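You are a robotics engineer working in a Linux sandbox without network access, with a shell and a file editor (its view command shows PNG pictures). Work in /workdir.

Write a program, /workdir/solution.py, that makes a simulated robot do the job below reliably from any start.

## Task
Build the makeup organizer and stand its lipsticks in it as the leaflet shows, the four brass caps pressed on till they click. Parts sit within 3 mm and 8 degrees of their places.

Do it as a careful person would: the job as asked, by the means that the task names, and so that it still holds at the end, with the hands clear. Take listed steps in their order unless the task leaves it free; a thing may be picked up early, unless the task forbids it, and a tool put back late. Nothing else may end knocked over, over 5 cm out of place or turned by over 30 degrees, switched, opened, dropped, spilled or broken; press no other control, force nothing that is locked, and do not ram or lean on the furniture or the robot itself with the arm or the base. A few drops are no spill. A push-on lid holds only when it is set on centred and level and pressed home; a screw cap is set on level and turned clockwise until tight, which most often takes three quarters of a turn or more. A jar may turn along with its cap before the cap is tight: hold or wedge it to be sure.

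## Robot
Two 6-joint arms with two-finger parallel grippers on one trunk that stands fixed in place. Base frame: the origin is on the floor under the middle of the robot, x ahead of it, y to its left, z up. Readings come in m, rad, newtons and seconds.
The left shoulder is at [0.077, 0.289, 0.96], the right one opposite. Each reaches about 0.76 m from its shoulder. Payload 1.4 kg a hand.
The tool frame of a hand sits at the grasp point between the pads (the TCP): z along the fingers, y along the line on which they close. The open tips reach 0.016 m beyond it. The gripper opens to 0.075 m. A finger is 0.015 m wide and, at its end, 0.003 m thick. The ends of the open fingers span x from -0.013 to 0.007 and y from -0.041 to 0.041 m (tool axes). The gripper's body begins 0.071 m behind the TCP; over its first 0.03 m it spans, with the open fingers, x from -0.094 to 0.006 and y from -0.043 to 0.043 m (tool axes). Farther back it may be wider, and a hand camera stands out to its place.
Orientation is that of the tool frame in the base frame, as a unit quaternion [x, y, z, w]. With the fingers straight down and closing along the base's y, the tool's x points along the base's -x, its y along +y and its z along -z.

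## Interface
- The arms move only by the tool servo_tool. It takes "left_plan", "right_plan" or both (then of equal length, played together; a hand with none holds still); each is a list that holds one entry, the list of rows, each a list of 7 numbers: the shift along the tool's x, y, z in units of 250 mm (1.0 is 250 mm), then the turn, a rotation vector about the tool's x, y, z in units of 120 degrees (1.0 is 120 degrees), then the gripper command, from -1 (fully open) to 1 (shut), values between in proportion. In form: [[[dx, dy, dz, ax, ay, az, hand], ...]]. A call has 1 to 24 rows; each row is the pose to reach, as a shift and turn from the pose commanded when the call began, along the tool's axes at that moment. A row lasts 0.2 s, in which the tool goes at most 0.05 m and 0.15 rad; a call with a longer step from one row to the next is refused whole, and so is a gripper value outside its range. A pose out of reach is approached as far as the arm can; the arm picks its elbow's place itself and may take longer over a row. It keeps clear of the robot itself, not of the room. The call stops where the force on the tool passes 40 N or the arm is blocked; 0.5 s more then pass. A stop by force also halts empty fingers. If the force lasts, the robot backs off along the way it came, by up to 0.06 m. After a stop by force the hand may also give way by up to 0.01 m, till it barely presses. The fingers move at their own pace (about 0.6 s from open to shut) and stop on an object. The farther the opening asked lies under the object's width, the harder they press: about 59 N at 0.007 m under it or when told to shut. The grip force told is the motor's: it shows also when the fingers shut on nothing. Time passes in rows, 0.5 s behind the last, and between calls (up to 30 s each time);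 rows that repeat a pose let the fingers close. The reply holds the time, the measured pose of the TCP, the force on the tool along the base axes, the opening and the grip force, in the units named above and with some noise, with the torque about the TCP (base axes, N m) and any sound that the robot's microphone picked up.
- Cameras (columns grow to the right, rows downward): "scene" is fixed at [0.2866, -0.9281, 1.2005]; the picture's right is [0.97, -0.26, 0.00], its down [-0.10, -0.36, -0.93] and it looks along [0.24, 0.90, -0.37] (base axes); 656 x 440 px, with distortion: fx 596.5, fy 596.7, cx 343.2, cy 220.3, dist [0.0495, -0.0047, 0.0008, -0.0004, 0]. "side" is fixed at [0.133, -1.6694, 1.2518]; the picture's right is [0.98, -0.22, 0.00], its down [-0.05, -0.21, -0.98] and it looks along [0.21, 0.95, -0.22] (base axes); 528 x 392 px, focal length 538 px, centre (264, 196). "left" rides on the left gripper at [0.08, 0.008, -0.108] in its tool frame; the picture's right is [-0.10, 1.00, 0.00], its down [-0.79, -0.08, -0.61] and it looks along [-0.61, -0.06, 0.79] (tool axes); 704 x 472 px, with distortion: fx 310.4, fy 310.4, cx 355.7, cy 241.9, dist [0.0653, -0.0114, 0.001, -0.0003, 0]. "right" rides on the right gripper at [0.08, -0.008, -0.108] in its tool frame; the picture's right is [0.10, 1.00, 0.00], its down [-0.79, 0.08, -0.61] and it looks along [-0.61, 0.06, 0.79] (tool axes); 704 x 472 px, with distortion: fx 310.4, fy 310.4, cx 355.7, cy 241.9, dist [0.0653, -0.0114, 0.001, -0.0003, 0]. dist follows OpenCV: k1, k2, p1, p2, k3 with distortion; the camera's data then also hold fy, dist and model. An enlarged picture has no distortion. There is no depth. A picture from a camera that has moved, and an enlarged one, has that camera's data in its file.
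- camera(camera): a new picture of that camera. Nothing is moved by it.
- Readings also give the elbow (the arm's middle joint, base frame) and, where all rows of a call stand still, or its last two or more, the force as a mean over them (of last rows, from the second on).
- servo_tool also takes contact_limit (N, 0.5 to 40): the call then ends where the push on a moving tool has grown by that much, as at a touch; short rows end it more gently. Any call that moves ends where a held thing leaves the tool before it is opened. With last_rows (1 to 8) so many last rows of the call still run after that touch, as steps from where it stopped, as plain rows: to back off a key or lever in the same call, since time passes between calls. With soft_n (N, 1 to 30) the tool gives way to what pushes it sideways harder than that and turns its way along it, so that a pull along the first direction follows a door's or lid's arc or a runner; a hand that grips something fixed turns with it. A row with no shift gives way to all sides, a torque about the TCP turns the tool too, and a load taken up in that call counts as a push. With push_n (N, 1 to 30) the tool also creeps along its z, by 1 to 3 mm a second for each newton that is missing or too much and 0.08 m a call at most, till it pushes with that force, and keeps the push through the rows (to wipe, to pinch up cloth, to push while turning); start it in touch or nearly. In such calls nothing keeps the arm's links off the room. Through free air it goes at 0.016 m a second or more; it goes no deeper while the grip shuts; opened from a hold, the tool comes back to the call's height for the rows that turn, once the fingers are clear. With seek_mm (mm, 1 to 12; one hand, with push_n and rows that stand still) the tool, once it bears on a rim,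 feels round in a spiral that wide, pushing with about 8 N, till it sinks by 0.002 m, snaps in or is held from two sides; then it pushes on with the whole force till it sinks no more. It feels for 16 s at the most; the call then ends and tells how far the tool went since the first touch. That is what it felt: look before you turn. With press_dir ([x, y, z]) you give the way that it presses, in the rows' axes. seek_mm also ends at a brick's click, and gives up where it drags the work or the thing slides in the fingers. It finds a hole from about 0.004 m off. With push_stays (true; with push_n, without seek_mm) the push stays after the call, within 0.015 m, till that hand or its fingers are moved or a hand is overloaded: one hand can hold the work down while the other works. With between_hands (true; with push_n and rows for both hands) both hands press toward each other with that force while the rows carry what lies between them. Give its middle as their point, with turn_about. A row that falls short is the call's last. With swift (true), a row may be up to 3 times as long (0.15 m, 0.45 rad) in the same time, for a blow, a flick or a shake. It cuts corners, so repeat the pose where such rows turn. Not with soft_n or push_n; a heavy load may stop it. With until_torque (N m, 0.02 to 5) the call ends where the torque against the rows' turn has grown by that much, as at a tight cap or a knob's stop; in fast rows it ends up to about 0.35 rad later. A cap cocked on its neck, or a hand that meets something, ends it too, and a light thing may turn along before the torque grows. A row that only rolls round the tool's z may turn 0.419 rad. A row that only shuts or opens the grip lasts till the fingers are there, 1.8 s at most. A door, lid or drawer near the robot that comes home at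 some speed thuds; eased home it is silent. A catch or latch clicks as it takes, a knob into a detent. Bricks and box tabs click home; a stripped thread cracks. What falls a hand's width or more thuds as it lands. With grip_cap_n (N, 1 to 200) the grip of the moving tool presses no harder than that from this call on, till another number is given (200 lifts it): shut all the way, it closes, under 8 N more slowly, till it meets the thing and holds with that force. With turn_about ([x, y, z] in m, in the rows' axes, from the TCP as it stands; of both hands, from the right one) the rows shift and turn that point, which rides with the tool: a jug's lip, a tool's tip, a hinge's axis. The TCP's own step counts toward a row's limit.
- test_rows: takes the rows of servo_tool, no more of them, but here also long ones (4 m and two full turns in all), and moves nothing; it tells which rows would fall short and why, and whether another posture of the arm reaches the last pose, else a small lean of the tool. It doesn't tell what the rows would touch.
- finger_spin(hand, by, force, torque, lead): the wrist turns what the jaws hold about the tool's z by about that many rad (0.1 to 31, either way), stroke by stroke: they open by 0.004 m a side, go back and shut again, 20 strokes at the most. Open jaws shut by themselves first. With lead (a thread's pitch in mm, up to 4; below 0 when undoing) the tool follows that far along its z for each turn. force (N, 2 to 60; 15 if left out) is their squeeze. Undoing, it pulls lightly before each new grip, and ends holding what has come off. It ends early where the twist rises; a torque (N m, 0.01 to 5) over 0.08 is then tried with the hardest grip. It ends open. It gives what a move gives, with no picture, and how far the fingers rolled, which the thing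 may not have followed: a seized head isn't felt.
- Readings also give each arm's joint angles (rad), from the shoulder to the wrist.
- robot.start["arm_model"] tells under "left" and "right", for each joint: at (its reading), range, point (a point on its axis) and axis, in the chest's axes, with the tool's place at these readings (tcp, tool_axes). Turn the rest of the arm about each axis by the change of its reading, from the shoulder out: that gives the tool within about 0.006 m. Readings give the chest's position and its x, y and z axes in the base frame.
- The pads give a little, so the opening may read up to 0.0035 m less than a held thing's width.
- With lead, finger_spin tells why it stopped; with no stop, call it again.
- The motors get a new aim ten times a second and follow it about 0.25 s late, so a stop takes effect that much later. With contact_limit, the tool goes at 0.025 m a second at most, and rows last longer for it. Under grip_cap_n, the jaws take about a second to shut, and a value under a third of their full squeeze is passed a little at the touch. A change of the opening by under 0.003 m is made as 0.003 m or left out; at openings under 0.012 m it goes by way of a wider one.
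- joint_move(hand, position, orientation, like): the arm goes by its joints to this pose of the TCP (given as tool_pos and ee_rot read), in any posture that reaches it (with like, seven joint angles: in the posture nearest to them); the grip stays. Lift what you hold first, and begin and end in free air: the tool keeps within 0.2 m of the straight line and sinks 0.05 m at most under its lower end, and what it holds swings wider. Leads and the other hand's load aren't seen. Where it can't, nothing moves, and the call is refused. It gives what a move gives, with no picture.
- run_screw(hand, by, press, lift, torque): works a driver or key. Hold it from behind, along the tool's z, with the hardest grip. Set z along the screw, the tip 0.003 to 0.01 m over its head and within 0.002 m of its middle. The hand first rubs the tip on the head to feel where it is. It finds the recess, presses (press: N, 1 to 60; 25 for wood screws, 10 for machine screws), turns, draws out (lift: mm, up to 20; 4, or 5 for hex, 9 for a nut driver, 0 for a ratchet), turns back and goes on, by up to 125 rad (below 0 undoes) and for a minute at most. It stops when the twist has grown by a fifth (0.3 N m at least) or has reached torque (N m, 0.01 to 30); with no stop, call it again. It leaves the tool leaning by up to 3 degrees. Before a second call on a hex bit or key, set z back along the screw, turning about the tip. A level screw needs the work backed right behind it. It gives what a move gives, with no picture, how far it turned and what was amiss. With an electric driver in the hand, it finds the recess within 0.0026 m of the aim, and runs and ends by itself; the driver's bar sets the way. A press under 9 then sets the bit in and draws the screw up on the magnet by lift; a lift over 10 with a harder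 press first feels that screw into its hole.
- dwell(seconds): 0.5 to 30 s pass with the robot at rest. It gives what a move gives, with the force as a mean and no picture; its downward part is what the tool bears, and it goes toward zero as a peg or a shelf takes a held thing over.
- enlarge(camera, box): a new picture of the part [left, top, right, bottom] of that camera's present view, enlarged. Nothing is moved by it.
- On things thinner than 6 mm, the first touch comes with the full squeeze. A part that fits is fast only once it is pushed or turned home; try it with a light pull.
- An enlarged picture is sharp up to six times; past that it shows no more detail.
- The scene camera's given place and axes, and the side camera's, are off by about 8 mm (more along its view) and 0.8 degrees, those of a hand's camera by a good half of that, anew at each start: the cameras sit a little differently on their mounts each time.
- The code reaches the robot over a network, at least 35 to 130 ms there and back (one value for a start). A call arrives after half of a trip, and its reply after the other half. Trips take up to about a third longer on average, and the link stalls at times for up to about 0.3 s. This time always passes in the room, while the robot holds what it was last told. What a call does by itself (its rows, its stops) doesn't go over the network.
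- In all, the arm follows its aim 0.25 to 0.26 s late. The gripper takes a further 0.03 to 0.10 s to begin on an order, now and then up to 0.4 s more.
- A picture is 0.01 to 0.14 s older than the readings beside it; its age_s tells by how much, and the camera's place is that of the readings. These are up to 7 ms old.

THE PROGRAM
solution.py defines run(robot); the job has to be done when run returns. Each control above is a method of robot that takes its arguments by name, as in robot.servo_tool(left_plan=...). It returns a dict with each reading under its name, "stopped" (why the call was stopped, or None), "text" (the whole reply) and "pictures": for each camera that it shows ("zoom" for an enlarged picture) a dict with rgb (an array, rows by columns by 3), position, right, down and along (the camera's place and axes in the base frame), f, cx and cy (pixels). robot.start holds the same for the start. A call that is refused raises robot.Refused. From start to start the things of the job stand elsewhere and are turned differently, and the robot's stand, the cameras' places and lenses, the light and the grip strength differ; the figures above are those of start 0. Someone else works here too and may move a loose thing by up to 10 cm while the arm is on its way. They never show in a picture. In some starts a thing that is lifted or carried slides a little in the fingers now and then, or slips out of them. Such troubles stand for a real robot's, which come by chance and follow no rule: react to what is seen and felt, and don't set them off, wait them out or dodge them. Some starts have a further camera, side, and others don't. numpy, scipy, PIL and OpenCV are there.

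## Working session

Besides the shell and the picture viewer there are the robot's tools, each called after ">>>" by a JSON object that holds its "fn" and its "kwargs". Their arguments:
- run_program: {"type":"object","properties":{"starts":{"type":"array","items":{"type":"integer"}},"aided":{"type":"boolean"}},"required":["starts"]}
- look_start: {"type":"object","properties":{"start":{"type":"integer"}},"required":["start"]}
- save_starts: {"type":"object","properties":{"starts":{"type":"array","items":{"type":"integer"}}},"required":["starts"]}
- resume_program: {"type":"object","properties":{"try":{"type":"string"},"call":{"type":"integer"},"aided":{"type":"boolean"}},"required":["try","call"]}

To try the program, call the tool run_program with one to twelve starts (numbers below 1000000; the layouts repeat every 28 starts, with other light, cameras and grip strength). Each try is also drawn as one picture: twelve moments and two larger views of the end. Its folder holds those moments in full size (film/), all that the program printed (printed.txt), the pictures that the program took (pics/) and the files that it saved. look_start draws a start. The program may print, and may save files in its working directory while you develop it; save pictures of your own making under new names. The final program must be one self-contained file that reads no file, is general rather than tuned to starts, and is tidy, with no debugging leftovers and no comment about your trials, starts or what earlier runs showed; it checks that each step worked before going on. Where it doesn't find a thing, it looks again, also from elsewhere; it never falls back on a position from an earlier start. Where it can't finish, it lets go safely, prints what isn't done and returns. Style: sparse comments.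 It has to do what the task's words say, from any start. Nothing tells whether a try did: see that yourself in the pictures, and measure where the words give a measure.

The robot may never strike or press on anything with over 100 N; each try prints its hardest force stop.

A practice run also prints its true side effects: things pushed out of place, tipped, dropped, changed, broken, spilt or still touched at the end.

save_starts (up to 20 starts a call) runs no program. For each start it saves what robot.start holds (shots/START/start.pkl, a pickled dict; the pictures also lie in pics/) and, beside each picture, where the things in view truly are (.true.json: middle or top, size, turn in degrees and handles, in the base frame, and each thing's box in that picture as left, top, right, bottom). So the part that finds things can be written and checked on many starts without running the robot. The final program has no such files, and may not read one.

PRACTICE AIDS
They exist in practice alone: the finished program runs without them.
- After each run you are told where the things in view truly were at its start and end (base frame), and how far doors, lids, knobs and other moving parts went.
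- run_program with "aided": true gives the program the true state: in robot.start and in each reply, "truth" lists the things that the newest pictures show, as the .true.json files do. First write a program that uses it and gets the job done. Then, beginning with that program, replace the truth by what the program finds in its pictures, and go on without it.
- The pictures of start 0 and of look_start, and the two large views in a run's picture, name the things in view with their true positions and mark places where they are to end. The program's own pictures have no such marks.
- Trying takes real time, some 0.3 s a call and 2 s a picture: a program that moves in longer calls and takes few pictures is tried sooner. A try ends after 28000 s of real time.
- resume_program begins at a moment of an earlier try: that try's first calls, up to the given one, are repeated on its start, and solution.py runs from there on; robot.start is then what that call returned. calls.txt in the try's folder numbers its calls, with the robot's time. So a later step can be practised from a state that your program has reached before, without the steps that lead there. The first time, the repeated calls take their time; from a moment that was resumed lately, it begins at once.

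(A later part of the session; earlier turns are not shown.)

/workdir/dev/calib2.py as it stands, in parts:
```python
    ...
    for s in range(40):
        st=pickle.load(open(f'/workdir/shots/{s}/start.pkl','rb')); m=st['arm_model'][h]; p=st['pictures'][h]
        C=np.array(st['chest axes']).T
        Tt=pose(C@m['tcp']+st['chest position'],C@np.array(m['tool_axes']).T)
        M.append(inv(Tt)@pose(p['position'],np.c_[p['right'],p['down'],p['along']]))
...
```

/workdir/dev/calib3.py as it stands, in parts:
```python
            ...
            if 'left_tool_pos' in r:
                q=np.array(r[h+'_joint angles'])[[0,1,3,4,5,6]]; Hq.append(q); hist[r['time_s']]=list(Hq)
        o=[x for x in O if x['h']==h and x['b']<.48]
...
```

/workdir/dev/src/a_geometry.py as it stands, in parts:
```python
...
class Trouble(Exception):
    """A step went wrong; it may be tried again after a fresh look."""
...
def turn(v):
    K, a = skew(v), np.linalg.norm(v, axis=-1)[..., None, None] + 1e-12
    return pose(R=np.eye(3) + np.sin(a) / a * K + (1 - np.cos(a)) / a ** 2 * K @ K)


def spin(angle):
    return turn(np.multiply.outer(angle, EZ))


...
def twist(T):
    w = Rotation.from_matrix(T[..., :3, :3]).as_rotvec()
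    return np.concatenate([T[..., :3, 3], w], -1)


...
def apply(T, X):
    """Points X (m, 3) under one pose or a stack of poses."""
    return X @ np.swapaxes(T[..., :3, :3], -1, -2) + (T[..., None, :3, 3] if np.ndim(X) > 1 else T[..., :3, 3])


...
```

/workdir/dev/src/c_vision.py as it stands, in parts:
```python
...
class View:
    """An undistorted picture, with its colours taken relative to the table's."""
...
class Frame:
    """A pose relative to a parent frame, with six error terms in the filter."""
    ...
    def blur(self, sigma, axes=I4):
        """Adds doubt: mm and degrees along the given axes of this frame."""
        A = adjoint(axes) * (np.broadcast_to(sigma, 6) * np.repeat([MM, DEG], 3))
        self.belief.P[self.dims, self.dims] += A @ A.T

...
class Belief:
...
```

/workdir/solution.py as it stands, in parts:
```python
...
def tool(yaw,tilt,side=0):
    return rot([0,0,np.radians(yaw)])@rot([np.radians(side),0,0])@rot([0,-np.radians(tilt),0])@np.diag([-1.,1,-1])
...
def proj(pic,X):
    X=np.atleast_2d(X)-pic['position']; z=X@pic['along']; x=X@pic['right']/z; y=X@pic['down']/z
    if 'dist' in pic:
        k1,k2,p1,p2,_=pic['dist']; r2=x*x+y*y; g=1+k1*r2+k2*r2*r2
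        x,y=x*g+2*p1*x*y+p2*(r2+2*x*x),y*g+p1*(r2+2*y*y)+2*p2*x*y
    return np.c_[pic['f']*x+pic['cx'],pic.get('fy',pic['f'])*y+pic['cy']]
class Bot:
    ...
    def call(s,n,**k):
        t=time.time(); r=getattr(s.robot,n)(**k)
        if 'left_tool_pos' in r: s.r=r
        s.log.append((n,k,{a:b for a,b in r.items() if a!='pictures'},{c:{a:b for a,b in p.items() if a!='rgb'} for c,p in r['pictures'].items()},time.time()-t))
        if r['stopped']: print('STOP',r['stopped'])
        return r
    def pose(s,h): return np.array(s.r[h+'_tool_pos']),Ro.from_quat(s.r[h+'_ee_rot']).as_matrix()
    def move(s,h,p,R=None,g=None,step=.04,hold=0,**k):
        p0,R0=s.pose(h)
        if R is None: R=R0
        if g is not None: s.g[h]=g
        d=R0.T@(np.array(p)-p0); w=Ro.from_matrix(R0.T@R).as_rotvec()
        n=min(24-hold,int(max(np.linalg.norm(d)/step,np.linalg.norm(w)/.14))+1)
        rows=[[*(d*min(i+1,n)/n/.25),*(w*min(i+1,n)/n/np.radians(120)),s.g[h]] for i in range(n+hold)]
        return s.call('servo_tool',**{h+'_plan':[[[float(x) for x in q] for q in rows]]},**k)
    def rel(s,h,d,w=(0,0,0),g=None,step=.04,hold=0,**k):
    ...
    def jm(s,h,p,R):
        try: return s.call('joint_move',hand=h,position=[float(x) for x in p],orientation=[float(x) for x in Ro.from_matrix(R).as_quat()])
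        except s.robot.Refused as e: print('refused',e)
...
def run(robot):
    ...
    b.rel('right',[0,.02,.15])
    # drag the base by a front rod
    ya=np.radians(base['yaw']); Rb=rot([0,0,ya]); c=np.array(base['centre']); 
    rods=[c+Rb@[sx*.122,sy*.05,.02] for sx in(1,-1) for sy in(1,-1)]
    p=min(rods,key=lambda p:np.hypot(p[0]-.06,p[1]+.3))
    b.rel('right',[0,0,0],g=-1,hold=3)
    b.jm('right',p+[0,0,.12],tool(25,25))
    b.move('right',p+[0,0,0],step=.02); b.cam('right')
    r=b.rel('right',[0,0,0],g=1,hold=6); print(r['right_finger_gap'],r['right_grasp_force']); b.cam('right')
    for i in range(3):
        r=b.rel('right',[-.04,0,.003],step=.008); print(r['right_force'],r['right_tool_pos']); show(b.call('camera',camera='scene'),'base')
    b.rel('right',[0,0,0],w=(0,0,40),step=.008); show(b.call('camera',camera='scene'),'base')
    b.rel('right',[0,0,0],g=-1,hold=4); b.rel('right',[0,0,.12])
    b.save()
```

```bash
cd /workdir/dev/src
cat > d_arm.py <<'EOF'
# ---------------------------------------------------------------- the arms

LOW = np.array([-2.583, -1.536, .035, -1.536, .035, -2.059])
HIGH = np.array([3.019, 2.059, 3.054, 1.536, 3.107, 2.059])
ZERO = np.array([0, 0, 90, 90, 90, 0]) * DEG
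UPPER_ARM, FOREARM, FOREARM_BEND = .264, np.hypot(.245, .06), np.arctan2(.06, .245)
STIFFNESS = np.array([80, 80, 80, 10, 10, 10])
FRICTION = np.array([6, 13.5, 10, 7, 9.5, 7.5]) * MM
BACKLASH = np.array([2.1, .6, 0, 0, .7, .6]) * MM
FINGERS_DOWN = np.diag([-1., 1, -1, 1])
OPEN = .075


def tool_pose(p, yaw, tilt):
    """Fingers down, then tilted toward the direction yaw (degrees)."""
    return pose(p) @ spin(np.multiply(yaw, DEG)) @ turn(np.multiply.outer(tilt, -EY * DEG)) @ FINGERS_DOWN


def between(A, B, shares):
    d = twist(inv(A) @ B)
    return A @ pose(np.outer(shares, d[:3])) @ turn(np.outer(shares, d[3:]))


def picture_pose(picture):
    u, _, vt = np.linalg.svd(np.column_stack([picture[k] for k in ('right', 'down', 'along')]))
    return pose(picture['position'], u @ vt)


class Camera(Frame):
    def __init__(self, belief, parent, T, sigma, name, picture):
        super().__init__(belief, parent, T, sigma)
        self.name, self.plain, self.table_colour = name, View(picture, self), None


class Body(Frame):
    def __init__(self, belief, name, shape, parent=None, T=I4):
        super().__init__(belief, parent, T)
        self.name, self.shape, self.known = name, shape, parent is not None


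class Arm:
    """Kinematics with the estimated errors, and moves that allow for the joints' friction and softness."""

    def __init__(self, scene, name):
        self.scene, self.name, self.side = scene, name, 1 if name == 'left' else -1
        belief, start, s = scene.belief, scene.robot.start, self.side
        self.axes = np.array([[0, 0, -s], EY, EY, EY, [s, 0, 0], [0, 0, s]], float)
        self.nominal = np.array([mm(60, 300 * s, 960), mm(20, 0, 0), mm(0, 0, 264), mm(245, 0, 60), mm(0, 0, -74), I4,
                                 mm(-44, 0, -166.3) @ FINGERS_DOWN])
        self.shoulder, self.links = self.nominal[0, :3, 3], []
        for T, axis, shift, lean, offset in zip(self.nominal, [*self.axes, EZ], (12, 3, 4, 4, 3, 3, 4),
                                                (.8, .3, .4, .4, .4, .4, .4), (.8, .8, .8, 2.4, 2.4, 2.4, 0)):
            self.links.append(Frame(belief, self.links[-1] if self.links else None, T,
                                    [shift] * 3 + list(np.hypot(lean, offset * axis))))
        self.tool = self.links[-1]
        model = start['arm_model'][name]
        chest = pose(start['chest position'], np.transpose(start['chest axes']))
        mount = inv(chest @ pose(model['tcp'], np.transpose(model['tool_axes']))) @ picture_pose(start['pictures'][name])
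        self.mount = pose(mount[:3, 3], Rotation.from_matrix(mount[:3, :3]).as_matrix())
        self.camera = Camera(belief, self.tool, self.mount, [5, 5, 9, .6, .6, .6], name, start['pictures'][name])
        self.fingers = [Body(belief, 'finger', FINGERS[k], self.tool) for k in (1, -1)]
        self.reading, self.slack, self.way, self.bias = None, np.zeros(6), np.zeros(6), np.zeros(6)
        self.command, self.lost, self.squeeze, self.opening = None, True, 200, OPEN
        self.held, self.weight, self.sag = None, 0., np.zeros(6)
        self.read(start)

    def chain(self, q, links=None):
        """Poses after each joint, and of the tool."""
        links = [link.local for link in self.links] if links is None else links
        joints, poses = turn((q - ZERO)[..., None] * self.axes), [I4]
        for j in range(6):
            poses.append(poses[-1] @ links[j] @ joints[..., j, :, :])
        return poses[1:] + [poses[-1] @ links[6]]

    def ideal_ik(self, T):
        x, z = T[..., :3, 0], T[..., :3, 2]
        wrist = T[..., :3, 3] - .1663 * z - .044 * x - self.shoulder
        bearing = np.arctan2(wrist[..., 1], wrist[..., 0])
        out, across = spin(bearing)[..., :3, 0], spin(bearing)[..., :3, 1]
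        pitch = np.arctan2((z * out).sum(-1), -z[..., 2])
        u = (wrist * out).sum(-1) - .02 - .074 * np.sin(pitch)
        v = wrist[..., 2] + .074 * np.cos(pitch)
        span = np.hypot(u, v)
        d = span.clip(.05, UPPER_ARM + FOREARM - MM)
        q2 = np.arctan2(u, v) - np.arccos((d * d + UPPER_ARM ** 2 - FOREARM ** 2) / (2 * d * UPPER_ARM))
        q3 = np.arccos((d * d - UPPER_ARM ** 2 - FOREARM ** 2) / (2 * UPPER_ARM * FOREARM)) + FOREARM_BEND
        n = out * np.cos(pitch)[..., None] + EZ * np.sin(pitch)[..., None]
        roll = np.arctan2((np.cross(n, x) * z).sum(-1), -(n * x).sum(-1))
        swing = np.arcsin((z * across).sum(-1).clip(-1, 1))
        q = np.stack([-self.side * bearing, q2, q3, np.pi - pitch - q2 - q3, np.pi / 2 + self.side * swing,
                      self.side * roll], -1)
        limits = np.minimum(q - LOW, HIGH - q) - [0, .05, .05, .05, .3, .05]
        return q, np.minimum(limits.min(-1), np.minimum(6 * (.509 - span), 3 * (span - .19)))

    def solve(self, T, rounds=4):
        """Joint angles that truly bring the tool to T, and the room left to the limits (negative: out of reach)."""
        q, room = self.ideal_ik(T)
        for _ in range(rounds):
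            q, room = self.ideal_ik(self.chain(q, self.nominal)[6] @ inv(self.chain(q)[6]) @ T)
        return q, room

    def read(self, reply):
        T = self.chain(np.array(reply[self.name + '_joint angles'])[[0, 1, 3, 4, 5, 6]], self.nominal)[6]
        self.note(pose(reply[self.name + '_tool_pos'], T[:3, :3]))
        self.gap = reply[self.name + '_finger_gap']
        for k, finger in zip((1, -1), self.fingers):
            finger.joint = pose(EY * k * self.gap / 2)

    def note(self, T):
        reading = self.ideal_ik(T)[0]
        change = reading - (reading if self.reading is None else self.reading)
        self.slack = np.clip(self.slack + change, -BACKLASH, BACKLASH)
        self.reading, self.q = reading, reading - self.slack
        for link, axis, angle, moved in zip(self.links, self.axes, self.q - ZERO, abs(change)):
            link.joint = turn(axis * angle)
            link.blur(np.r_[0, 0, 0, axis * np.sqrt(.04 ** 2 * moved + .02 ** 2 * min(moved / .01, 1))])
        self.tool.blur(np.repeat([.5, .06], 3) * np.sqrt(np.linalg.norm(change)))

    def hand(self, T, gap):
        return [(FINGERS[k], T @ pose(EY * k * gap / 2)) for k in (1, -1)] + [(PALM, T)]

    def balls(self, q):
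        """Spheres (centre, radius) that enclose the arm."""
        P = self.chain(q)
        p = [T[..., :3, 3] for T in P]
        bend = apply(P[2], np.array([.06, 0, .06]))
        spheres = [(p[1] + (p[2] - p[1]) * s, .05) for s in np.linspace(0, 1, 6)]
        spheres += [(bend + (p[3] - bend) * s, .045) for s in np.linspace(0, 1, 6)]
        spheres += [(p[4], .045), (apply(P[3], np.array([.045, 0, -.074])), .042), (apply(P[6], np.array([-.044, 0, -.125])), .04)]
        return np.stack([np.concatenate([c, np.full(c.shape[:-1] + (1,), r)], -1) for c, r in spheres], -2)

    def give(self, q, force, point):
        """How far the joints yield when the tool exerts a force at one of its points."""
        P = self.chain(q)
        at = apply(P[6], point)
        return np.stack([((T[..., :3, :3] @ axis) * np.cross(at - T[..., :3, 3], force)).sum(-1)
                         for T, axis in zip(P, self.axes)], -1) / STIFFNESS

    def send(self, commands, **options):
        poses, last = [], self.chain(self.command, self.nominal)[6]
        for T in self.chain(commands, self.nominal)[6]:
            d = twist(inv(last) @ T)
            n = int(max(np.linalg.norm(d[:3]) / .049, np.linalg.norm(d[3:]) / .147)) + 1
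            poses.extend(between(last, T, np.arange(1, n + 1) / n))
            last = T
        last, self.command = self.chain(self.command, self.nominal)[6], commands[-1]
        for k in range(0, len(poses), 24):
            rows = twist(inv(last) @ np.array(poses[k:k + 24])) / np.repeat([.25, 120 * DEG], 3)
            rows = np.c_[rows, np.full(len(rows), 1 - 2 * self.opening / OPEN)]
            reply = self.scene.call('servo_tool', **{self.name + '_plan': [rows.round(7).tolist()]}, **options)
            last = poses[k:k + 24][-1]
            if reply['stopped']:
                self.command, self.lost = self.reading, True
                raise Trouble(f'the {self.name} arm was stopped: {reply["stopped"]}')
        return reply

    def take_command(self):
        """After a stop the commanded pose is unknown; this sets it anew."""
        T = self.chain(self.reading + self.sag, self.nominal)[6]
        try:
            self.scene.call('joint_move', hand=self.name, position=T[:3, 3].tolist(),
                            orientation=Rotation.from_matrix(T[:3, :3]).as_quat().tolist())
            self.lost = False
        except self.scene.robot.Refused:
            pass
        self.command, self.bias = self.ideal_ik(T)[0], np.zeros(6)

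    def play(self, path, push=None, point=np.zeros(3), rest=2, free=True):
        """Runs through the joint angles, one set a row. In free air the lag that is left is learnt."""
        path = np.array(path)
        sag = np.zeros_like(path)
        if self.held:
            sag += self.give(path, EZ * self.weight, apply(self.held.local, self.held.shape.centre))
        if push is not None:
            sag += self.give(path, push, point)
        q, lag, travel, commands = self.q, self.command - self.q - self.sag, np.zeros(6), []
        for target, yielded in zip(path, sag):
            moves = abs(target - q) > .4 * MM
            way = np.where(moves, np.sign(target - q), self.way)
            travel = travel * (way == self.way) + abs(target - q) * moves
            self.way, q = way, np.where(moves, target, q)
            lag = np.where(moves, self.bias + way * FRICTION, lag)
            commands.append(q + lag + yielded)
        before, self.sag = self.q, sag[-1]
        reply = self.send(np.array(commands + commands[-1:] * rest))
        self.slack = np.where(travel > 10 * MM, self.way * BACKLASH, self.slack)
        self.q = self.reading - self.slack
        if free:
            seen = self.command - self.q - self.sag - self.way * FRICTION
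            moved = (travel > 10 * MM) | ((self.q - before) * self.way > .7 * MM)
            stuck = ~moved & (travel > 0)
            self.bias = np.where(moved, self.bias + .7 * (seen - self.bias), self.bias + stuck * .7 * self.way * np.minimum(travel, 2 * MM))
        return reply

    def glide(self, via, pace=1., **options):
        """Moves through the given joint angles, slowing toward the end."""
        via = np.array([self.q, *via])
        fine = np.vstack([np.linspace(a, b, 8, endpoint=False) for a, b in zip(via, via[1:])] + [via[-1:]])
        T = self.chain(fine)[6]
        d = twist(inv(T[:-1]) @ T[1:])
        rows = np.r_[0, np.cumsum(np.maximum(np.linalg.norm(d[:, :3], axis=1) / .04, np.linalg.norm(d[:, 3:], axis=1) / .125))]
        share = np.linspace(0, 1, int(rows[-1] / pace * 1.15) + 3)[1:]
        share = np.interp(share, [0, .75, 1], [0, .85, 1])
        return self.play(np.column_stack([np.interp(share * rows[-1], rows, x) for x in fine.T]), **options)

    def line(self, *targets, pace=.4, **options):
        """Moves the tool straight through the targets."""
        corners = [self.tool.pose(), *targets]
        q, room = self.solve(np.concatenate([between(a, b, np.arange(1, 7) / 6) for a, b in zip(corners, corners[1:])]))
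        if room.min() < -.035:
            raise Trouble(f'out of the {self.name} arm\'s reach')
        return self.glide(q, pace, **options)

    def grip(self, opening, squeeze=None):
        self.opening = float(np.clip(opening, 0, OPEN))
        options = {} if squeeze in (None, self.squeeze) else {'grip_cap_n': squeeze}
        self.squeeze = squeeze or self.squeeze
        return self.send(self.command[None], **options)


EOF
cat > e_scene.py <<'EOF'
# ---------------------------------------------------------------- the table and what is on it

class Scene:
    def __init__(self, robot):
        self.robot, self.belief = robot, Belief()
        self.arms = []
        self.arms = [Arm(self, name) for name in ('left', 'right')]
        self.fixed = [Camera(self.belief, None, picture_pose(picture), [10, 10, 18, .9, .9, .9], name, picture)
                      for name, picture in robot.start['pictures'].items() if name in ('scene', 'side')]
        self.bodies = []

    def call(self, name, **arguments):
        reply = getattr(self.robot, name)(**arguments)
        if 'left_tool_pos' in reply:
            for arm in self.arms:
                arm.read(reply)
        return reply

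    def shoot(self, camera):
        picture = self.call('camera', camera=camera.name)['pictures'][camera.name]
        for arm in self.arms:
            if arm.camera is camera:
                arm.note(picture_pose(picture) @ inv(arm.mount))
        return View(picture, camera)


EOF
cat > /workdir/dev/hook.py <<'EOF'
# ---- development harness (not part of the final program)
import os as _os, pickle as _pickle, time as _time, zlib as _zlib
np.set_printoptions(precision=2, suppress=True, linewidth=220)
class Recorder:
    def __init__(s, robot):
        s.robot, s.start, s.Refused, s.n = robot, robot.start, robot.Refused, 0
        s.file = open('tape.pkl', 'wb'); s.keep('start', {}, robot.start)
    def keep(s, name, kw, r):
        if isinstance(r, dict):
            r = dict(r); r['pictures'] = {c: {**p, 'rgb': cv2.imencode('.png', p['rgb'], [cv2.IMWRITE_PNG_COMPRESSION, 1])[1]} for c, p in r['pictures'].items()}
        _pickle.dump((name, kw, r), s.file); s.file.flush()
    def __getattr__(s, name):
        def call(**kw):
            try: r = getattr(s.robot, name)(**kw)
            except s.Refused as e: s.keep(name, kw, str(e)); log('REFUSED', name, e); raise
            s.n += 1; s.keep(name, kw, r)
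            if 'truth' in r: s.truth = r['truth']
            return r
        return call
_log = []
def log(*a):
    if not _log: _log.append(open('log.txt', 'w'))
    print(*a, file=_log[0], flush=True)
EOF
cat > /tmp/e.py <<'EOF'
def run(robot):
    robot=Recorder(robot); S=Scene(robot); data=[]
    for arm in S.arms: arm.take_command()
    for arm in S.arms:
        s=arm.side
        for k,(x,y,z,yaw,tilt) in enumerate([(.33,.14,.98,-10,0),(.50,.14,.98,-15,18),(.50,.46,.98,15,18),(.33,.46,.98,10,0)]):
            q,room=arm.solve(tool_pose([x,y*s,z],yaw*s,tilt))
            arm.opening=OPEN*(k==0); r=arm.glide([q]); log(arm.name,room,(arm.q-q)*1e3,arm.bias*1e3); S.shoot(arm.camera)
    S.shoot(S.fixed[0])
    arm=S.arms[1]; rng=np.random.default_rng(1)
    for k in range(5):
        T=tool_pose([rng.uniform(.45,.6),rng.uniform(-.3,0),.93],rng.uniform(-10,30),rng.uniform(20,40))
        def show(tag,T):
            E=twist(pose(-T[:3,3])@arm.tool.pose()@inv(T)@pose(T[:3,3])); log(tag,E[:3]*1e3,E[3:]/DEG,(arm.q-arm.solve(T)[0])*1e3,arm.bias*1e3)
        arm.glide([arm.solve(mm(0,0,20)@T)[0]]); show('glide',mm(0,0,20)@T)
        arm.line(T); show('down ',T)
        for i in range(3):
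            arm.play([arm.solve(T)[0]]); show('fix  ',T)
        T=mm(0,0,-5)@T; arm.line(T,pace=.05); show('5mm  ',T)
        T=mm(1,-1,0)@T; arm.play([arm.solve(T)[0]]); show('1mm  ',T)
        S.call('dwell',seconds=1); show('dwell',T)
EOF
cd /workdir; cat dev/src/[a-e]_*.py dev/hook.py /tmp/e.py > solution.py
```

```text
(no output)
```

>>> {"fn": "run_program", "kwargs": {"starts": [1,4,6,7,11,12,20,21]}}

```text
start 1: the program ran to its end; ended at 84 s after 59 calls; force stops 0; side effects: none; picture: runs/009_start1/film.png
truly, at the start (base frame, m): organizer base middle [0.552, 0.17, 0.78], turned 4.0 degrees; bamboo wall panel middle [0.491, -0.121, 0.773], turned -88.0 degrees; bamboo wall panel middle [0.492, -0.166, 0.773], turned -88.0 degrees; bamboo wall panel middle [0.494, -0.211, 0.773], turned -88.0 degrees; organizer deck middle [0.612, 0.42, 0.755], turned -89.0 degrees; small pink drawer middle [0.44, 0.547, 0.763], turned 116.0 degrees; small pink drawer middle [0.42, 0.353, 0.763], turned -112.0 degrees; long divider middle [0.595, -0.128, 0.762], turned 1.0 degrees; short divider middle [0.495, -0.251, 0.762], turned -88.0 degrees; short divider middle [0.497, -0.291, 0.762], turned -88.0 degrees; framed mirror panel middle [0.635, -0.128, 0.8], turned -89.0 degrees; green brush cup middle [0.401, -0.368, 0.777], turned -6.0 degrees; red lipstick tube middle [0.333, 0.185, 0.778], turned 152.0 degrees; purple lipstick tube middle [0.761, -0.158, 0.778], turned 45.0 degrees; orange lipstick tube middle [0.47, -0.003, 0.778], turned 120.0 degrees; brass rod cap middle [0.547, 0.002, 0.747], turned 107.0 degrees
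truly, at the end (base frame, m): organizer base middle [0.552, 0.17, 0.78], turned 4.0 degrees; bamboo wall panel middle [0.491, -0.121, 0.773], turned -88.0 degrees; bamboo wall panel middle [0.492, -0.166, 0.773], turned -88.0 degrees; bamboo wall panel middle [0.494, -0.211, 0.773], turned -88.0 degrees; organizer deck middle [0.612, 0.42, 0.755], turned -89.0 degrees; small pink drawer middle [0.44, 0.547, 0.763], turned 116.0 degrees; small pink drawer middle [0.42, 0.353, 0.763], turned -112.0 degrees; long divider middle [0.595, -0.128, 0.762], turned 1.0 degrees; short divider middle [0.495, -0.251, 0.762], turned -88.0 degrees; short divider middle [0.497, -0.291, 0.762], turned -88.0 degrees; framed mirror panel middle [0.635, -0.128, 0.8], turned -89.0 degrees; green brush cup middle [0.401, -0.368, 0.777], turned -6.0 degrees; red lipstick tube middle [0.333, 0.185, 0.778], turned 152.0 degrees; purple lipstick tube middle [0.761, -0.158, 0.778], turned 45.0 degrees; orange lipstick tube middle [0.47, -0.003, 0.778], turned 120.0 degrees; brass rod cap middle [0.547, 0.002, 0.747], turned 107.0 degrees

start 4: the program ran to its end; ended at 88 s after 59 calls; force stops 0; side effects: none; picture: runs/009_start4/film.png
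truly, at the start (base frame, m): organizer base middle [0.575, -0.045, 0.78], turned -179.0 degrees; bamboo wall panel middle [0.48, -0.28, 0.773], turned -98.0 degrees; bamboo wall panel middle [0.474, -0.324, 0.773], turned -98.0 degrees; bamboo wall panel middle [0.468, -0.369, 0.773], turned -98.0 degrees; organizer deck middle [0.647, 0.326, 0.755], turned -87.0 degrees; small pink drawer middle [0.473, 0.416, 0.763], turned 69.0 degrees; small pink drawer middle [0.477, 0.216, 0.763], turned -107.0 degrees; long divider middle [0.655, -0.296, 0.762], turned 5.0 degrees; short divider middle [0.463, -0.409, 0.762], turned -98.0 degrees; short divider middle [0.458, -0.448, 0.762], turned -98.0 degrees; framed mirror panel middle [0.695, -0.292, 0.8], turned -85.0 degrees; green brush cup middle [0.761, -0.457, 0.777], turned 18.0 degrees; red lipstick tube middle [0.496, -0.185, 0.778], turned -178.0 degrees; purple lipstick tube middle [0.38, -0.415, 0.778], turned -145.0 degrees; orange lipstick tube middle [0.575, 0.087, 0.778], turned 148.0 degrees; brass rod cap middle [0.559, -0.231, 0.747], turned 141.0 degrees
truly, at the end (base frame, m): organizer base middle [0.575, -0.045, 0.78], turned -179.0 degrees; bamboo wall panel middle [0.48, -0.28, 0.773], turned -98.0 degrees; bamboo wall panel middle [0.474, -0.324, 0.773], turned -98.0 degrees; bamboo wall panel middle [0.468, -0.369, 0.773], turned -98.0 degrees; organizer deck middle [0.647, 0.326, 0.755], turned -87.0 degrees; small pink drawer middle [0.473, 0.416, 0.763], turned 69.0 degrees; small pink drawer middle [0.477, 0.216, 0.763], turned -107.0 degrees; long divider middle [0.655, -0.296, 0.762], turned 5.0 degrees; short divider middle [0.463, -0.409, 0.762], turned -98.0 degrees; short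 divider middle [0.458, -0.448, 0.762], turned -98.0 degrees; framed mirror panel middle [0.695, -0.292, 0.8], turned -85.0 degrees; green brush cup middle [0.761, -0.457, 0.777], turned 18.0 degrees; red lipstick tube middle [0.496, -0.185, 0.778], turned -178.0 degrees; purple lipstick tube middle [0.38, -0.415, 0.778], turned -145.0 degrees; orange lipstick tube middle [0.575, 0.087, 0.778], turned 148.0 degrees; brass rod cap middle [0.559, -0.231, 0.747], turned 141.0 degrees

start 6: the program ran to its end; ended at 86 s after 59 calls; force stops 0; side effects: none; picture: runs/009_start6/film.png
truly, at the start (base frame, m): organizer base middle [0.639, -0.079, 0.78], turned -94.0 degrees; bamboo wall panel middle [0.482, -0.265, 0.773], turned -72.0 degrees; bamboo wall panel middle [0.496, -0.308, 0.773], turned -72.0 degrees; bamboo wall panel middle [0.509, -0.35, 0.773], turned -72.0 degrees; organizer deck middle [0.644, 0.308, 0.755], turned 74.0 degrees; small pink drawer middle [0.45, 0.25, 0.763], turned 26.0 degrees; small pink drawer middle [0.471, -0.018, 0.763], turned -116.0 degrees; long divider middle [0.726, -0.404, 0.762], turned -17.0 degrees; short divider middle [0.522, -0.388, 0.762], turned -72.0 degrees; short divider middle [0.534, -0.426, 0.762], turned -72.0 degrees; framed mirror panel middle [0.764, -0.416, 0.8], turned -107.0 degrees; green brush cup middle [0.718, -0.542, 0.777], turned -164.0 degrees; red lipstick tube middle [0.509, -0.188, 0.778], turned 49.0 degrees; purple lipstick tube middle [0.426, -0.155, 0.778], turned -170.0 degrees; orange lipstick tube middle [0.754, -0.164, 0.778], turned 51.0 degrees; brass rod cap middle [0.499, -0.523, 0.747], turned -30.0 degrees
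truly, at the end (base frame, m): organizer base middle [0.639, -0.079, 0.78], turned -94.0 degrees; bamboo wall panel middle [0.482, -0.265, 0.773], turned -72.0 degrees; bamboo wall panel middle [0.496, -0.308, 0.773], turned -72.0 degrees; bamboo wall panel middle [0.509, -0.35, 0.773], turned -72.0 degrees; organizer deck middle [0.644, 0.308, 0.755], turned 74.0 degrees; small pink drawer middle [0.45, 0.25, 0.763], turned 26.0 degrees; small pink drawer middle [0.471, -0.018, 0.763], turned -116.0 degrees; long divider middle [0.726, -0.404, 0.762], turned -17.0 degrees; short divider middle [0.522, -0.388, 0.762], turned -72.0 degrees; short divider middle [0.534, -0.426, 0.762], turned -72.0 degrees; framed mirror panel middle [0.764, -0.416, 0.8], turned -107.0 degrees; green brush cup middle [0.718, -0.542, 0.777], turned -164.0 degrees; red lipstick tube middle [0.509, -0.188, 0.778], turned 49.0 degrees; purple lipstick tube middle [0.426, -0.155, 0.778], turned -170.0 degrees; orange lipstick tube middle [0.754, -0.164, 0.778], turned 51.0 degrees; brass rod cap middle [0.499, -0.523, 0.747], turned -30.0 degrees

start 7: the program ran to its end; ended at 87 s after 59 calls; force stops 0; side effects: none; picture: runs/009_start7/film.png
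truly, at the start (base frame, m): organizer base middle [0.559, 0.158, 0.78], turned -99.0 degrees; bamboo wall panel middle [0.471, -0.054, 0.773], turned -86.0 degrees; bamboo wall panel middle [0.474, -0.099, 0.773], turned -86.0 degrees; bamboo wall panel middle [0.477, -0.143, 0.773], turned -86.0 degrees; organizer deck middle [0.598, 0.498, 0.755], turned -75.0 degrees; small pink drawer middle [0.403, 0.544, 0.763], turned 121.0 degrees; small pink drawer middle [0.423, 0.392, 0.763], turned 4.0 degrees; long divider middle [0.597, -0.111, 0.762], turned -4.0 degrees; short divider middle [0.479, -0.183, 0.762], turned -86.0 degrees; short divider middle [0.482, -0.223, 0.762], turned -86.0 degrees; framed mirror panel middle [0.637, -0.114, 0.8], turned -94.0 degrees; green brush cup middle [0.327, -0.036, 0.777], turned 20.0 degrees; red lipstick tube middle [0.375, 0.053, 0.778], turned -56.0 degrees; purple lipstick tube middle [0.311, 0.144, 0.778], turned 149.0 degrees; orange lipstick tube middle [0.43, 0.118, 0.778], turned 70.0 degrees; brass rod cap middle [0.67, -0.034, 0.747], turned 142.0 degrees
truly, at the end (base frame, m): organizer base middle [0.559, 0.158, 0.78], turned -99.0 degrees; bamboo wall panel middle [0.471, -0.054, 0.773], turned -86.0 degrees; bamboo wall panel middle [0.474, -0.099, 0.773], turned -86.0 degrees; bamboo wall panel middle [0.477, -0.143, 0.773], turned -86.0 degrees; organizer deck middle [0.598, 0.498, 0.755], turned -75.0 degrees; small pink drawer middle [0.403, 0.544, 0.763], turned 121.0 degrees; small pink drawer middle [0.423, 0.392, 0.763], turned 4.0 degrees; long divider middle [0.597, -0.111, 0.762], turned -4.0 degrees; short divider middle [0.479, -0.183, 0.762], turned -86.0 degrees; short divider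 middle [0.482, -0.223, 0.762], turned -86.0 degrees; framed mirror panel middle [0.637, -0.114, 0.8], turned -94.0 degrees; green brush cup middle [0.327, -0.036, 0.777], turned 20.0 degrees; red lipstick tube middle [0.375, 0.053, 0.778], turned -56.0 degrees; purple lipstick tube middle [0.311, 0.144, 0.778], turned 149.0 degrees; orange lipstick tube middle [0.43, 0.118, 0.778], turned 70.0 degrees; brass rod cap middle [0.67, -0.034, 0.747], turned 142.0 degrees

start 11: the program ran to its end; ended at 86 s after 59 calls; force stops 0; side effects: none; picture: runs/009_start11/film.png
truly, at the start (base frame, m): organizer base middle [0.514, 0.247, 0.78], turned -83.0 degrees; bamboo wall panel middle [0.412, 0.032, 0.773], turned -124.0 degrees; bamboo wall panel middle [0.387, -0.005, 0.773], turned -124.0 degrees; bamboo wall panel middle [0.362, -0.043, 0.773], turned -124.0 degrees; organizer deck middle [0.518, 0.558, 0.755], turned -89.0 degrees; small pink drawer middle [0.329, 0.718, 0.763], turned 154.0 degrees; small pink drawer middle [0.347, 0.462, 0.763], turned -76.0 degrees; long divider middle [0.505, -0.026, 0.762], turned -1.0 degrees; short divider middle [0.34, -0.076, 0.762], turned -124.0 degrees; short divider middle [0.317, -0.109, 0.762], turned -124.0 degrees; framed mirror panel middle [0.545, -0.027, 0.8], turned -91.0 degrees; green brush cup middle [0.517, -0.187, 0.777], turned 166.0 degrees; red lipstick tube middle [0.309, 0.243, 0.778], turned 20.0 degrees; purple lipstick tube middle [0.361, 0.246, 0.778], turned 14.0 degrees; orange lipstick tube middle [0.274, 0.329, 0.778], turned 102.0 degrees; brass rod cap middle [0.649, 0.021, 0.747], turned -50.0 degrees
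truly, at the end (base frame, m): organizer base middle [0.514, 0.247, 0.78], turned -83.0 degrees; bamboo wall panel middle [0.412, 0.032, 0.773], turned -124.0 degrees; bamboo wall panel middle [0.387, -0.005, 0.773], turned -124.0 degrees; bamboo wall panel middle [0.362, -0.043, 0.773], turned -124.0 degrees; organizer deck middle [0.518, 0.558, 0.755], turned -89.0 degrees; small pink drawer middle [0.329, 0.718, 0.763], turned 154.0 degrees; small pink drawer middle [0.347, 0.462, 0.763], turned -76.0 degrees; long divider middle [0.505, -0.026, 0.762], turned -1.0 degrees; short divider middle [0.34, -0.076, 0.762], turned -124.0 degrees; short divider middle [0.317, -0.109, 0.762], turned -124.0 degrees; framed mirror panel middle [0.545, -0.027, 0.8], turned -91.0 degrees; green brush cup middle [0.517, -0.187, 0.777], turned 166.0 degrees; red lipstick tube middle [0.309, 0.243, 0.778], turned 20.0 degrees; purple lipstick tube middle [0.361, 0.246, 0.778], turned 14.0 degrees; orange lipstick tube middle [0.274, 0.329, 0.778], turned 102.0 degrees; brass rod cap middle [0.649, 0.021, 0.747], turned -50.0 degrees

start 12: the program ran to its end; ended at 85 s after 59 calls; force stops 0; side effects: none; picture: runs/009_start12/film.png
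truly, at the start (base frame, m): organizer base middle [0.656, 0.11, 0.78], turned -95.0 degrees; bamboo wall panel middle [0.498, -0.06, 0.773], turned -93.0 degrees; bamboo wall panel middle [0.496, -0.105, 0.773], turned -93.0 degrees; bamboo wall panel middle [0.494, -0.15, 0.773], turned -93.0 degrees; organizer deck middle [0.785, 0.363, 0.755], turned -12.0 degrees; small pink drawer middle [0.555, 0.553, 0.763], turned -2.0 degrees; small pink drawer middle [0.536, 0.33, 0.763], turned -98.0 degrees; long divider middle [0.599, -0.146, 0.762], turned -11.0 degrees; short divider middle [0.492, -0.19, 0.762], turned -93.0 degrees; short divider middle [0.49, -0.23, 0.762], turned -93.0 degrees; framed mirror panel middle [0.638, -0.153, 0.8], turned -101.0 degrees; green brush cup middle [0.733, -0.295, 0.777], turned -149.0 degrees; red lipstick tube middle [0.435, 0.134, 0.778], turned 87.0 degrees; purple lipstick tube middle [0.773, 0.031, 0.778], turned -103.0 degrees; orange lipstick tube middle [0.463, 0.023, 0.778], turned 67.0 degrees; brass rod cap middle [0.488, 0.113, 0.747], turned 113.0 degrees
truly, at the end (base frame, m): organizer base middle [0.656, 0.11, 0.78], turned -95.0 degrees; bamboo wall panel middle [0.498, -0.06, 0.773], turned -93.0 degrees; bamboo wall panel middle [0.496, -0.105, 0.773], turned -93.0 degrees; bamboo wall panel middle [0.494, -0.15, 0.773], turned -93.0 degrees; organizer deck middle [0.785, 0.363, 0.755], turned -12.0 degrees; small pink drawer middle [0.555, 0.553, 0.763], turned -2.0 degrees; small pink drawer middle [0.536, 0.33, 0.763], turned -98.0 degrees; long divider middle [0.599, -0.146, 0.762], turned -11.0 degrees; short divider middle [0.492, -0.19, 0.762], turned -93.0 degrees; short divider middle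 [0.49, -0.23, 0.762], turned -93.0 degrees; framed mirror panel middle [0.638, -0.153, 0.8], turned -101.0 degrees; green brush cup middle [0.733, -0.295, 0.777], turned -149.0 degrees; red lipstick tube middle [0.435, 0.134, 0.778], turned 87.0 degrees; purple lipstick tube middle [0.773, 0.031, 0.778], turned -103.0 degrees; orange lipstick tube middle [0.463, 0.023, 0.778], turned 67.0 degrees; brass rod cap middle [0.488, 0.113, 0.747], turned 113.0 degrees

start 20: the program ran to its end; ended at 86 s after 59 calls; force stops 0; side effects: none; picture: runs/009_start20/film.png
truly, at the start (base frame, m): organizer base middle [0.628, -0.042, 0.78], turned -99.0 degrees; bamboo wall panel middle [0.54, -0.301, 0.773], turned -95.0 degrees; bamboo wall panel middle [0.536, -0.345, 0.773], turned -95.0 degrees; bamboo wall panel middle [0.531, -0.39, 0.773], turned -95.0 degrees; organizer deck middle [0.645, 0.324, 0.755], turned 112.0 degrees; small pink drawer middle [0.417, 0.351, 0.763], turned 104.0 degrees; small pink drawer middle [0.418, 0.155, 0.763], turned -84.0 degrees; long divider middle [0.748, -0.267, 0.762], turned -2.0 degrees; short divider middle [0.528, -0.43, 0.762], turned -95.0 degrees; short divider middle [0.524, -0.47, 0.762], turned -95.0 degrees; framed mirror panel middle [0.788, -0.268, 0.8], turned -92.0 degrees; green brush cup middle [0.419, -0.286, 0.777], turned -98.0 degrees; red lipstick tube middle [0.516, 0.111, 0.778], turned -89.0 degrees; purple lipstick tube middle [0.474, -0.042, 0.778], turned -20.0 degrees; orange lipstick tube middle [0.447, -0.103, 0.778], turned 69.0 degrees; brass rod cap middle [0.513, -0.202, 0.747], turned -175.0 degrees
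truly, at the end (base frame, m): organizer base middle [0.628, -0.042, 0.78], turned -99.0 degrees; bamboo wall panel middle [0.54, -0.301, 0.773], turned -95.0 degrees; bamboo wall panel middle [0.536, -0.345, 0.773], turned -95.0 degrees; bamboo wall panel middle [0.531, -0.39, 0.773], turned -95.0 degrees; organizer deck middle [0.645, 0.324, 0.755], turned 112.0 degrees; small pink drawer middle [0.417, 0.351, 0.763], turned 104.0 degrees; small pink drawer middle [0.418, 0.155, 0.763], turned -84.0 degrees; long divider middle [0.748, -0.267, 0.762], turned -2.0 degrees; short divider middle [0.528, -0.43, 0.762], turned -95.0 degrees; short divider middle [0.524, -0.47, 0.762], turned -95.0 degrees; framed mirror panel middle [0.788, -0.268, 0.8], turned -92.0 degrees; green brush cup middle [0.419, -0.286, 0.777], turned -98.0 degrees; red lipstick tube middle [0.516, 0.111, 0.778], turned -89.0 degrees; purple lipstick tube middle [0.474, -0.042, 0.778], turned -20.0 degrees; orange lipstick tube middle [0.447, -0.103, 0.778], turned 69.0 degrees; brass rod cap middle [0.513, -0.202, 0.747], turned -175.0 degrees

start 21: the program ran to its end; ended at 85 s after 59 calls; force stops 0; side effects: none; picture: runs/009_start21/film.png
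truly, at the start (base frame, m): organizer base middle [0.557, -0.108, 0.78], turned 95.0 degrees; bamboo wall panel middle [0.472, -0.296, 0.773], turned -97.0 degrees; bamboo wall panel middle [0.466, -0.341, 0.773], turned -97.0 degrees; bamboo wall panel middle [0.461, -0.385, 0.773], turned -97.0 degrees; organizer deck middle [0.573, 0.218, 0.755], turned -90.0 degrees; small pink drawer middle [0.402, 0.272, 0.763], turned -89.0 degrees; small pink drawer middle [0.381, 0.133, 0.763], turned -103.0 degrees; long divider middle [0.681, -0.318, 0.762], turned 12.0 degrees; short divider middle [0.456, -0.425, 0.762], turned -97.0 degrees; short divider middle [0.451, -0.465, 0.762], turned -97.0 degrees; framed mirror panel middle [0.72, -0.31, 0.8], turned -78.0 degrees; green brush cup middle [0.671, -0.536, 0.777], turned 133.0 degrees; red lipstick tube middle [0.407, -0.092, 0.778], turned -163.0 degrees; purple lipstick tube middle [0.333, -0.449, 0.778], turned 160.0 degrees; orange lipstick tube middle [0.423, -0.224, 0.778], turned -175.0 degrees; brass rod cap middle [0.314, -0.549, 0.747], turned 8.0 degrees
truly, at the end (base frame, m): organizer base middle [0.557, -0.108, 0.78], turned 95.0 degrees; bamboo wall panel middle [0.472, -0.296, 0.773], turned -97.0 degrees; bamboo wall panel middle [0.466, -0.341, 0.773], turned -97.0 degrees; bamboo wall panel middle [0.461, -0.385, 0.773], turned -97.0 degrees; organizer deck middle [0.573, 0.218, 0.755], turned -90.0 degrees; small pink drawer middle [0.402, 0.272, 0.763], turned -89.0 degrees; small pink drawer middle [0.381, 0.133, 0.763], turned -103.0 degrees; long divider middle [0.681, -0.318, 0.762], turned 12.0 degrees; short divider middle [0.456, -0.425, 0.762], turned -97.0 degrees; short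 divider middle [0.451, -0.465, 0.762], turned -97.0 degrees; framed mirror panel middle [0.72, -0.31, 0.8], turned -78.0 degrees; green brush cup middle [0.671, -0.536, 0.777], turned 133.0 degrees; red lipstick tube middle [0.407, -0.092, 0.778], turned -163.0 degrees; purple lipstick tube middle [0.333, -0.449, 0.778], turned 160.0 degrees; orange lipstick tube middle [0.423, -0.224, 0.778], turned -175.0 degrees; brass rod cap middle [0.314, -0.549, 0.747], turned 8.0 degrees
```

```bash
cd /workdir; cat runs/009_start1/log.txt; head -3 runs/009_start1/printed.txt
```

```text
left 0.11655540824152082 [-1.37 -0.16  1.57 -2.6  -4.1   5.66] [ 0.96  0.11 -1.1   1.82  2.87 -3.96]
left 0.10422983502611483 [  0.32   3.57  15.11 -10.88   5.04  -4.04] [  0.73  -2.39 -11.67   9.44  -0.66  -1.13]
left 0.10422983502611483 [  2.17  -0.35 -20.02  14.37   0.46  -7.48] [-0.78 -1.99  2.34 -0.62 -0.98  4.1 ]
left 0.11655540824152082 [-1.11 -2.48  7.06  5.43  2.49  0.86] [-0.01 -0.25 -2.61 -4.42 -2.73  3.5 ]
right 0.11655540824152082 [-1.02  2.82  0.31 -1.33 -8.1   1.02] [ 0.71 -1.98 -0.22  0.93  5.67 -0.71]
right 0.10422983502611483 [ 2.97  0.3  -2.75  2.28  8.24  3.57] [-1.37 -2.18  1.71 -0.66 -0.1  -3.21]
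right 0.10422983502611483 [ 0.53  9.08 -6.56  2.26 -1.44 -3.13] [-1.74 -8.74  6.43 -2.31  0.91 -1.02]
right 0.11655540824152082 [ 2.93 -7.68  7.6   0.08  4.5  -1.11] [-3.79 -3.37  1.1  -2.37 -2.25 -0.24]
glide [-0.23 -2.24  1.89] [ 0.23 -0.06 -0.28] [-3.69 -9.99 10.2  -2.38 -1.56  2.53] [-1.2   3.63 -6.04 -0.7  -1.16 -2.01]
down  [ 0.99 -1.08 -0.11] [-0.32 -0.09  0.03] [-1.29  2.29 -2.91  0.61  3.66 -4.89] [-0.3   2.02 -4.   -1.13 -3.98  1.41]
fix   [ 0.17  1.34 -1.59] [ 0.31 -0.04 -0.06] [ 0.84  1.36  4.38 -7.89 -2.4   4.1 ] [-0.89  1.07 -7.06  4.39 -2.3  -1.46]
fix   [ 1.19 -0.52  3.54] [-0.16 -0.22 -0.04] [ -0.76   1.36 -14.83  10.86   3.83  -2.59] [-0.35  0.11  3.32 -3.21 -4.98  0.36]
fix   [-1.03  0.84 -1.89] [0.19 0.27 0.24] [ 0.42 -0.55  6.81 -4.55 -6.62 -0.29] [-0.65  0.5  -1.44 -0.02 -0.35  0.56]
5mm   [ 0.19 -0.17 -3.21] [ 0.05  0.09 -0.07] [-0.92  2.13  8.41 -9.25 -1.3   1.2 ] [-0.01 -1.19 -7.33  6.46  0.56 -0.42]
1mm   [-0.03 -0.74  1.06] [-0.36 -0.04 -0.01] [ 0.59  0.79 -5.56  6.98  5.06 -2.4 ] [-0.42 -2.15 -3.44  1.57 -2.57  1.26]
dwell [ 0.08 -0.74  1.46] [-0.35 -0.06 -0.01] [ 0.47  0.79 -6.99  7.99  5.06 -2.51] [-0.42 -2.15 -3.44  1.57 -2.57  1.26]
glide [ 0.17  1.33 -0.07] [0.38 0.13 0.07] [ 0.02  2.52 -3.29  1.04 -6.79  2.3 ] [-0.43 -3.91 -1.14  0.85  2.18 -0.35]
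down  [-1.36 -1.84  1.06] [-0.37  0.12  0.14] [-1.38 -4.26  0.62  7.78  3.16 -5.93] [ 0.54 -0.93 -1.57 -4.6  -0.04  3.8 ]
fix   [0.86 1.75 0.46] [ 0.48 -0.15  0.07] [ 0.39  0.72 -1.26 -4.37 -6.99  2.73] [ 0.27 -1.43 -0.69 -1.55  4.85  1.89]
fix   [-0.07 -1.03 -0.46] [-0.36  0.03 -0.23] [0.39 0.72 0.06 1.33 7.24 1.21] [ 0.27 -1.94 -0.73 -2.47 -0.21  1.05]
fix   [-0.41  0.67  0.05] [0.12 0.13 0.24] [ 0.39  0.72 -1.7   2.79 -4.06 -2.22] [ 0.27 -2.45 -0.73 -3.4   2.63  2.6 ]
5mm   [-0.25  0.57 -0.06] [ 0.1  -0.12 -0.18] [ 1.3  -2.54  4.72 -4.93  1.04  4.52] [-0.45 -1.08 -4.03  0.05  1.9  -0.8 ]
1mm   [-0.2   0.94 -0.54] [-0.14  0.19  0.13] [ 2.67  3.97 -4.79  4.74  1.46 -0.35] [-2.31 -3.86 -0.68 -3.27  0.88 -0.55]
dwell [ 0.01  0.91 -0.54] [-0.19  0.17  0.23] [ 2.67  4.68 -5.81  5.05  1.46 -2.28] [-2.31 -3.86 -0.68 -3.27  0.88 -0.55]
glide [ 1.45 -0.96  1.06] [ 0.05 -0.3   0.07] [-2.66  1.17 -4.28 -1.56 -2.69 -3.02] [-0.45 -4.68  2.32 -2.17  2.77  1.56]
down  [-1.7  -1.37 -1.15] [-0.39  0.01 -0.45] [ 0.2  -6.71 14.19 -8.1   9.93  3.84] [-0.59 -3.28 -7.61  3.5  -4.19 -1.13]
fix   [0.09 0.95 1.76] [ 0.18 -0.24  0.3 ] [ 0.47 -3.68 -0.12  0.23 -5.02 -2.61] [-0.59 -0.7  -7.53  3.33 -0.67  0.7 ]
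fix   [ 0.77 -0.98  1.68] [-0.07 -0.18 -0.2 ] [-1.44 -0.81 -4.55  1.98  2.04  1.21] [ 0.41 -0.13 -4.4   2.06 -2.1  -0.15]
fix   [ 0.7   0.04 -0.24] [-0.07 -0.02 -0.07] [ 0.72  2.43 -2.59 -0.44  2.04  1.21] [-0.09 -1.83 -2.59  2.37 -3.5  -0.99]
5mm   [-0.68  0.63 -0.68] [0.18 0.01 0.25] [-0.22 -1.76  5.46 -3.09 -4.97 -2.51] [ 0.28 -1.51 -6.41  4.53  0.19  0.77]
1mm   [-0.53  0.12  0.58] [ 0.08  0.14 -0.1 ] [-0.08 -0.51 -2.2   4.78 -0.33  2.19] [ 0.34 -1.15 -4.87  1.19  0.42 -0.76]
dwell [-0.43  0.01  0.58] [ 0.08  0.14 -0.12] [-0.31 -0.1  -2.83  5.03 -0.33  2.19] [ 0.34 -1.15 -4.87  1.19  0.42 -0.76]
glide [1.09 0.63 2.28] [ 0.11 -0.33  0.16] [ 0.16 -0.65 -6.14  0.21 -0.11 -2.94] [ 0.22 -0.69 -0.57  1.04  0.5   1.29]
down  [-0.9  -0.76 -1.93] [-0.38  0.24 -0.1 ] [0.99 2.59 1.8  2.78 4.38 0.98] [-0.39 -2.51 -1.83 -0.9  -2.62  0.61]
fix   [-0.32  0.91 -0.48] [0.21 0.23 0.15] [-0.06  2.32 -2.72  1.93 -5.89 -0.12] [-0.35 -3.91  0.07 -2.25  1.5   0.69]
fix   [ 0.58 -0.78 -1.7 ] [-0.2  -0.15 -0.12] [-0.39  0.46  6.48 -7.49  4.56 -0.42] [-0.35 -4.23 -4.47  2.99 -1.69  0.69]
fix   [-0.52  0.66  3.02] [ 0.36  0.16 -0.16] [ -0.44  -1.14 -10.62  12.21  -5.06   5.33] [-0.35 -3.43  2.97 -5.56  1.85 -3.04]
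5mm   [-0.1  -0.31 -1.23] [-0.28 -0.01 -0.01] [ 1.1   1.66  1.9  -1.37  4.43 -0.72] [-1.12 -4.59  1.64 -4.6  -1.25 -2.54]
1mm   [-1.52  0.91 -1.87] [0.11 0.27 0.49] [ 1.21 -1.2   8.36 -5.14 -6.9  -5.03] [-1.96 -4.59  0.24 -3.53  3.57  0.98]
dwell [-1.3   0.82 -1.44] [0.07 0.24 0.59] [ 0.97 -1.2   6.84 -4.36 -7.   -7.25] [-1.96 -4.59  0.24 -3.53  3.57  0.98]
glide [ 1.37 -0.66 -0.94] [-0.09 -0.04 -0.14] [-1.71  4.66 -2.63 -2.14  1.84 -0.11] [-0.76 -7.85  2.08 -2.03  2.29  1.06]
down  [-1.03  0.32  0.06] [0.2  0.01 0.1 ] [-0.   -4.38  5.96 -2.57 -3.79 -0.27] [-0.76 -6.45 -2.09 -0.23  4.94  1.06]
fix   [ 0.31 -1.39  1.64] [-0.44 -0.15 -0.07] [-0.   -1.55 -3.96  5.02  7.94 -2.26] [-0.76 -5.37  0.68 -3.75 -0.62  2.59]
fix   [0.8  0.87 0.45] [ 0.22 -0.29 -0.18] [ 0.83 -1.28  1.26 -5.32 -0.26  4.45] [-1.34 -4.29 -0.2  -0.03 -0.43 -0.52]
fix   [0.09 0.75 0.55] [ 0.32 -0.01  0.34] [-0.97 -1.16 -0.28 -1.03 -7.67 -4.27] [-0.66 -3.39 -0.    0.7   4.81  2.47]
5mm   [-0.57 -1.3  -0.66] [-0.29 -0.03 -0.47] [ 0.02 -1.7   4.93 -1.41  7.81  5.55] [-0.75 -2.2  -3.45  1.68 -0.66 -1.42]
1mm   [-0.31  0.85  0.05] [0.1  0.32 0.06] [ 0.77  4.04 -7.18  8.16 -3.15  1.18] [-1.29 -5.03  1.57 -4.03  1.54 -2.24]
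dwell [-0.21  0.75  0.15] [0.1  0.32 0.06] [ 0.45  4.21 -7.83  8.59 -3.28  0.89] [-1.29 -5.03  1.57 -4.03  1.54 -2.24]
```

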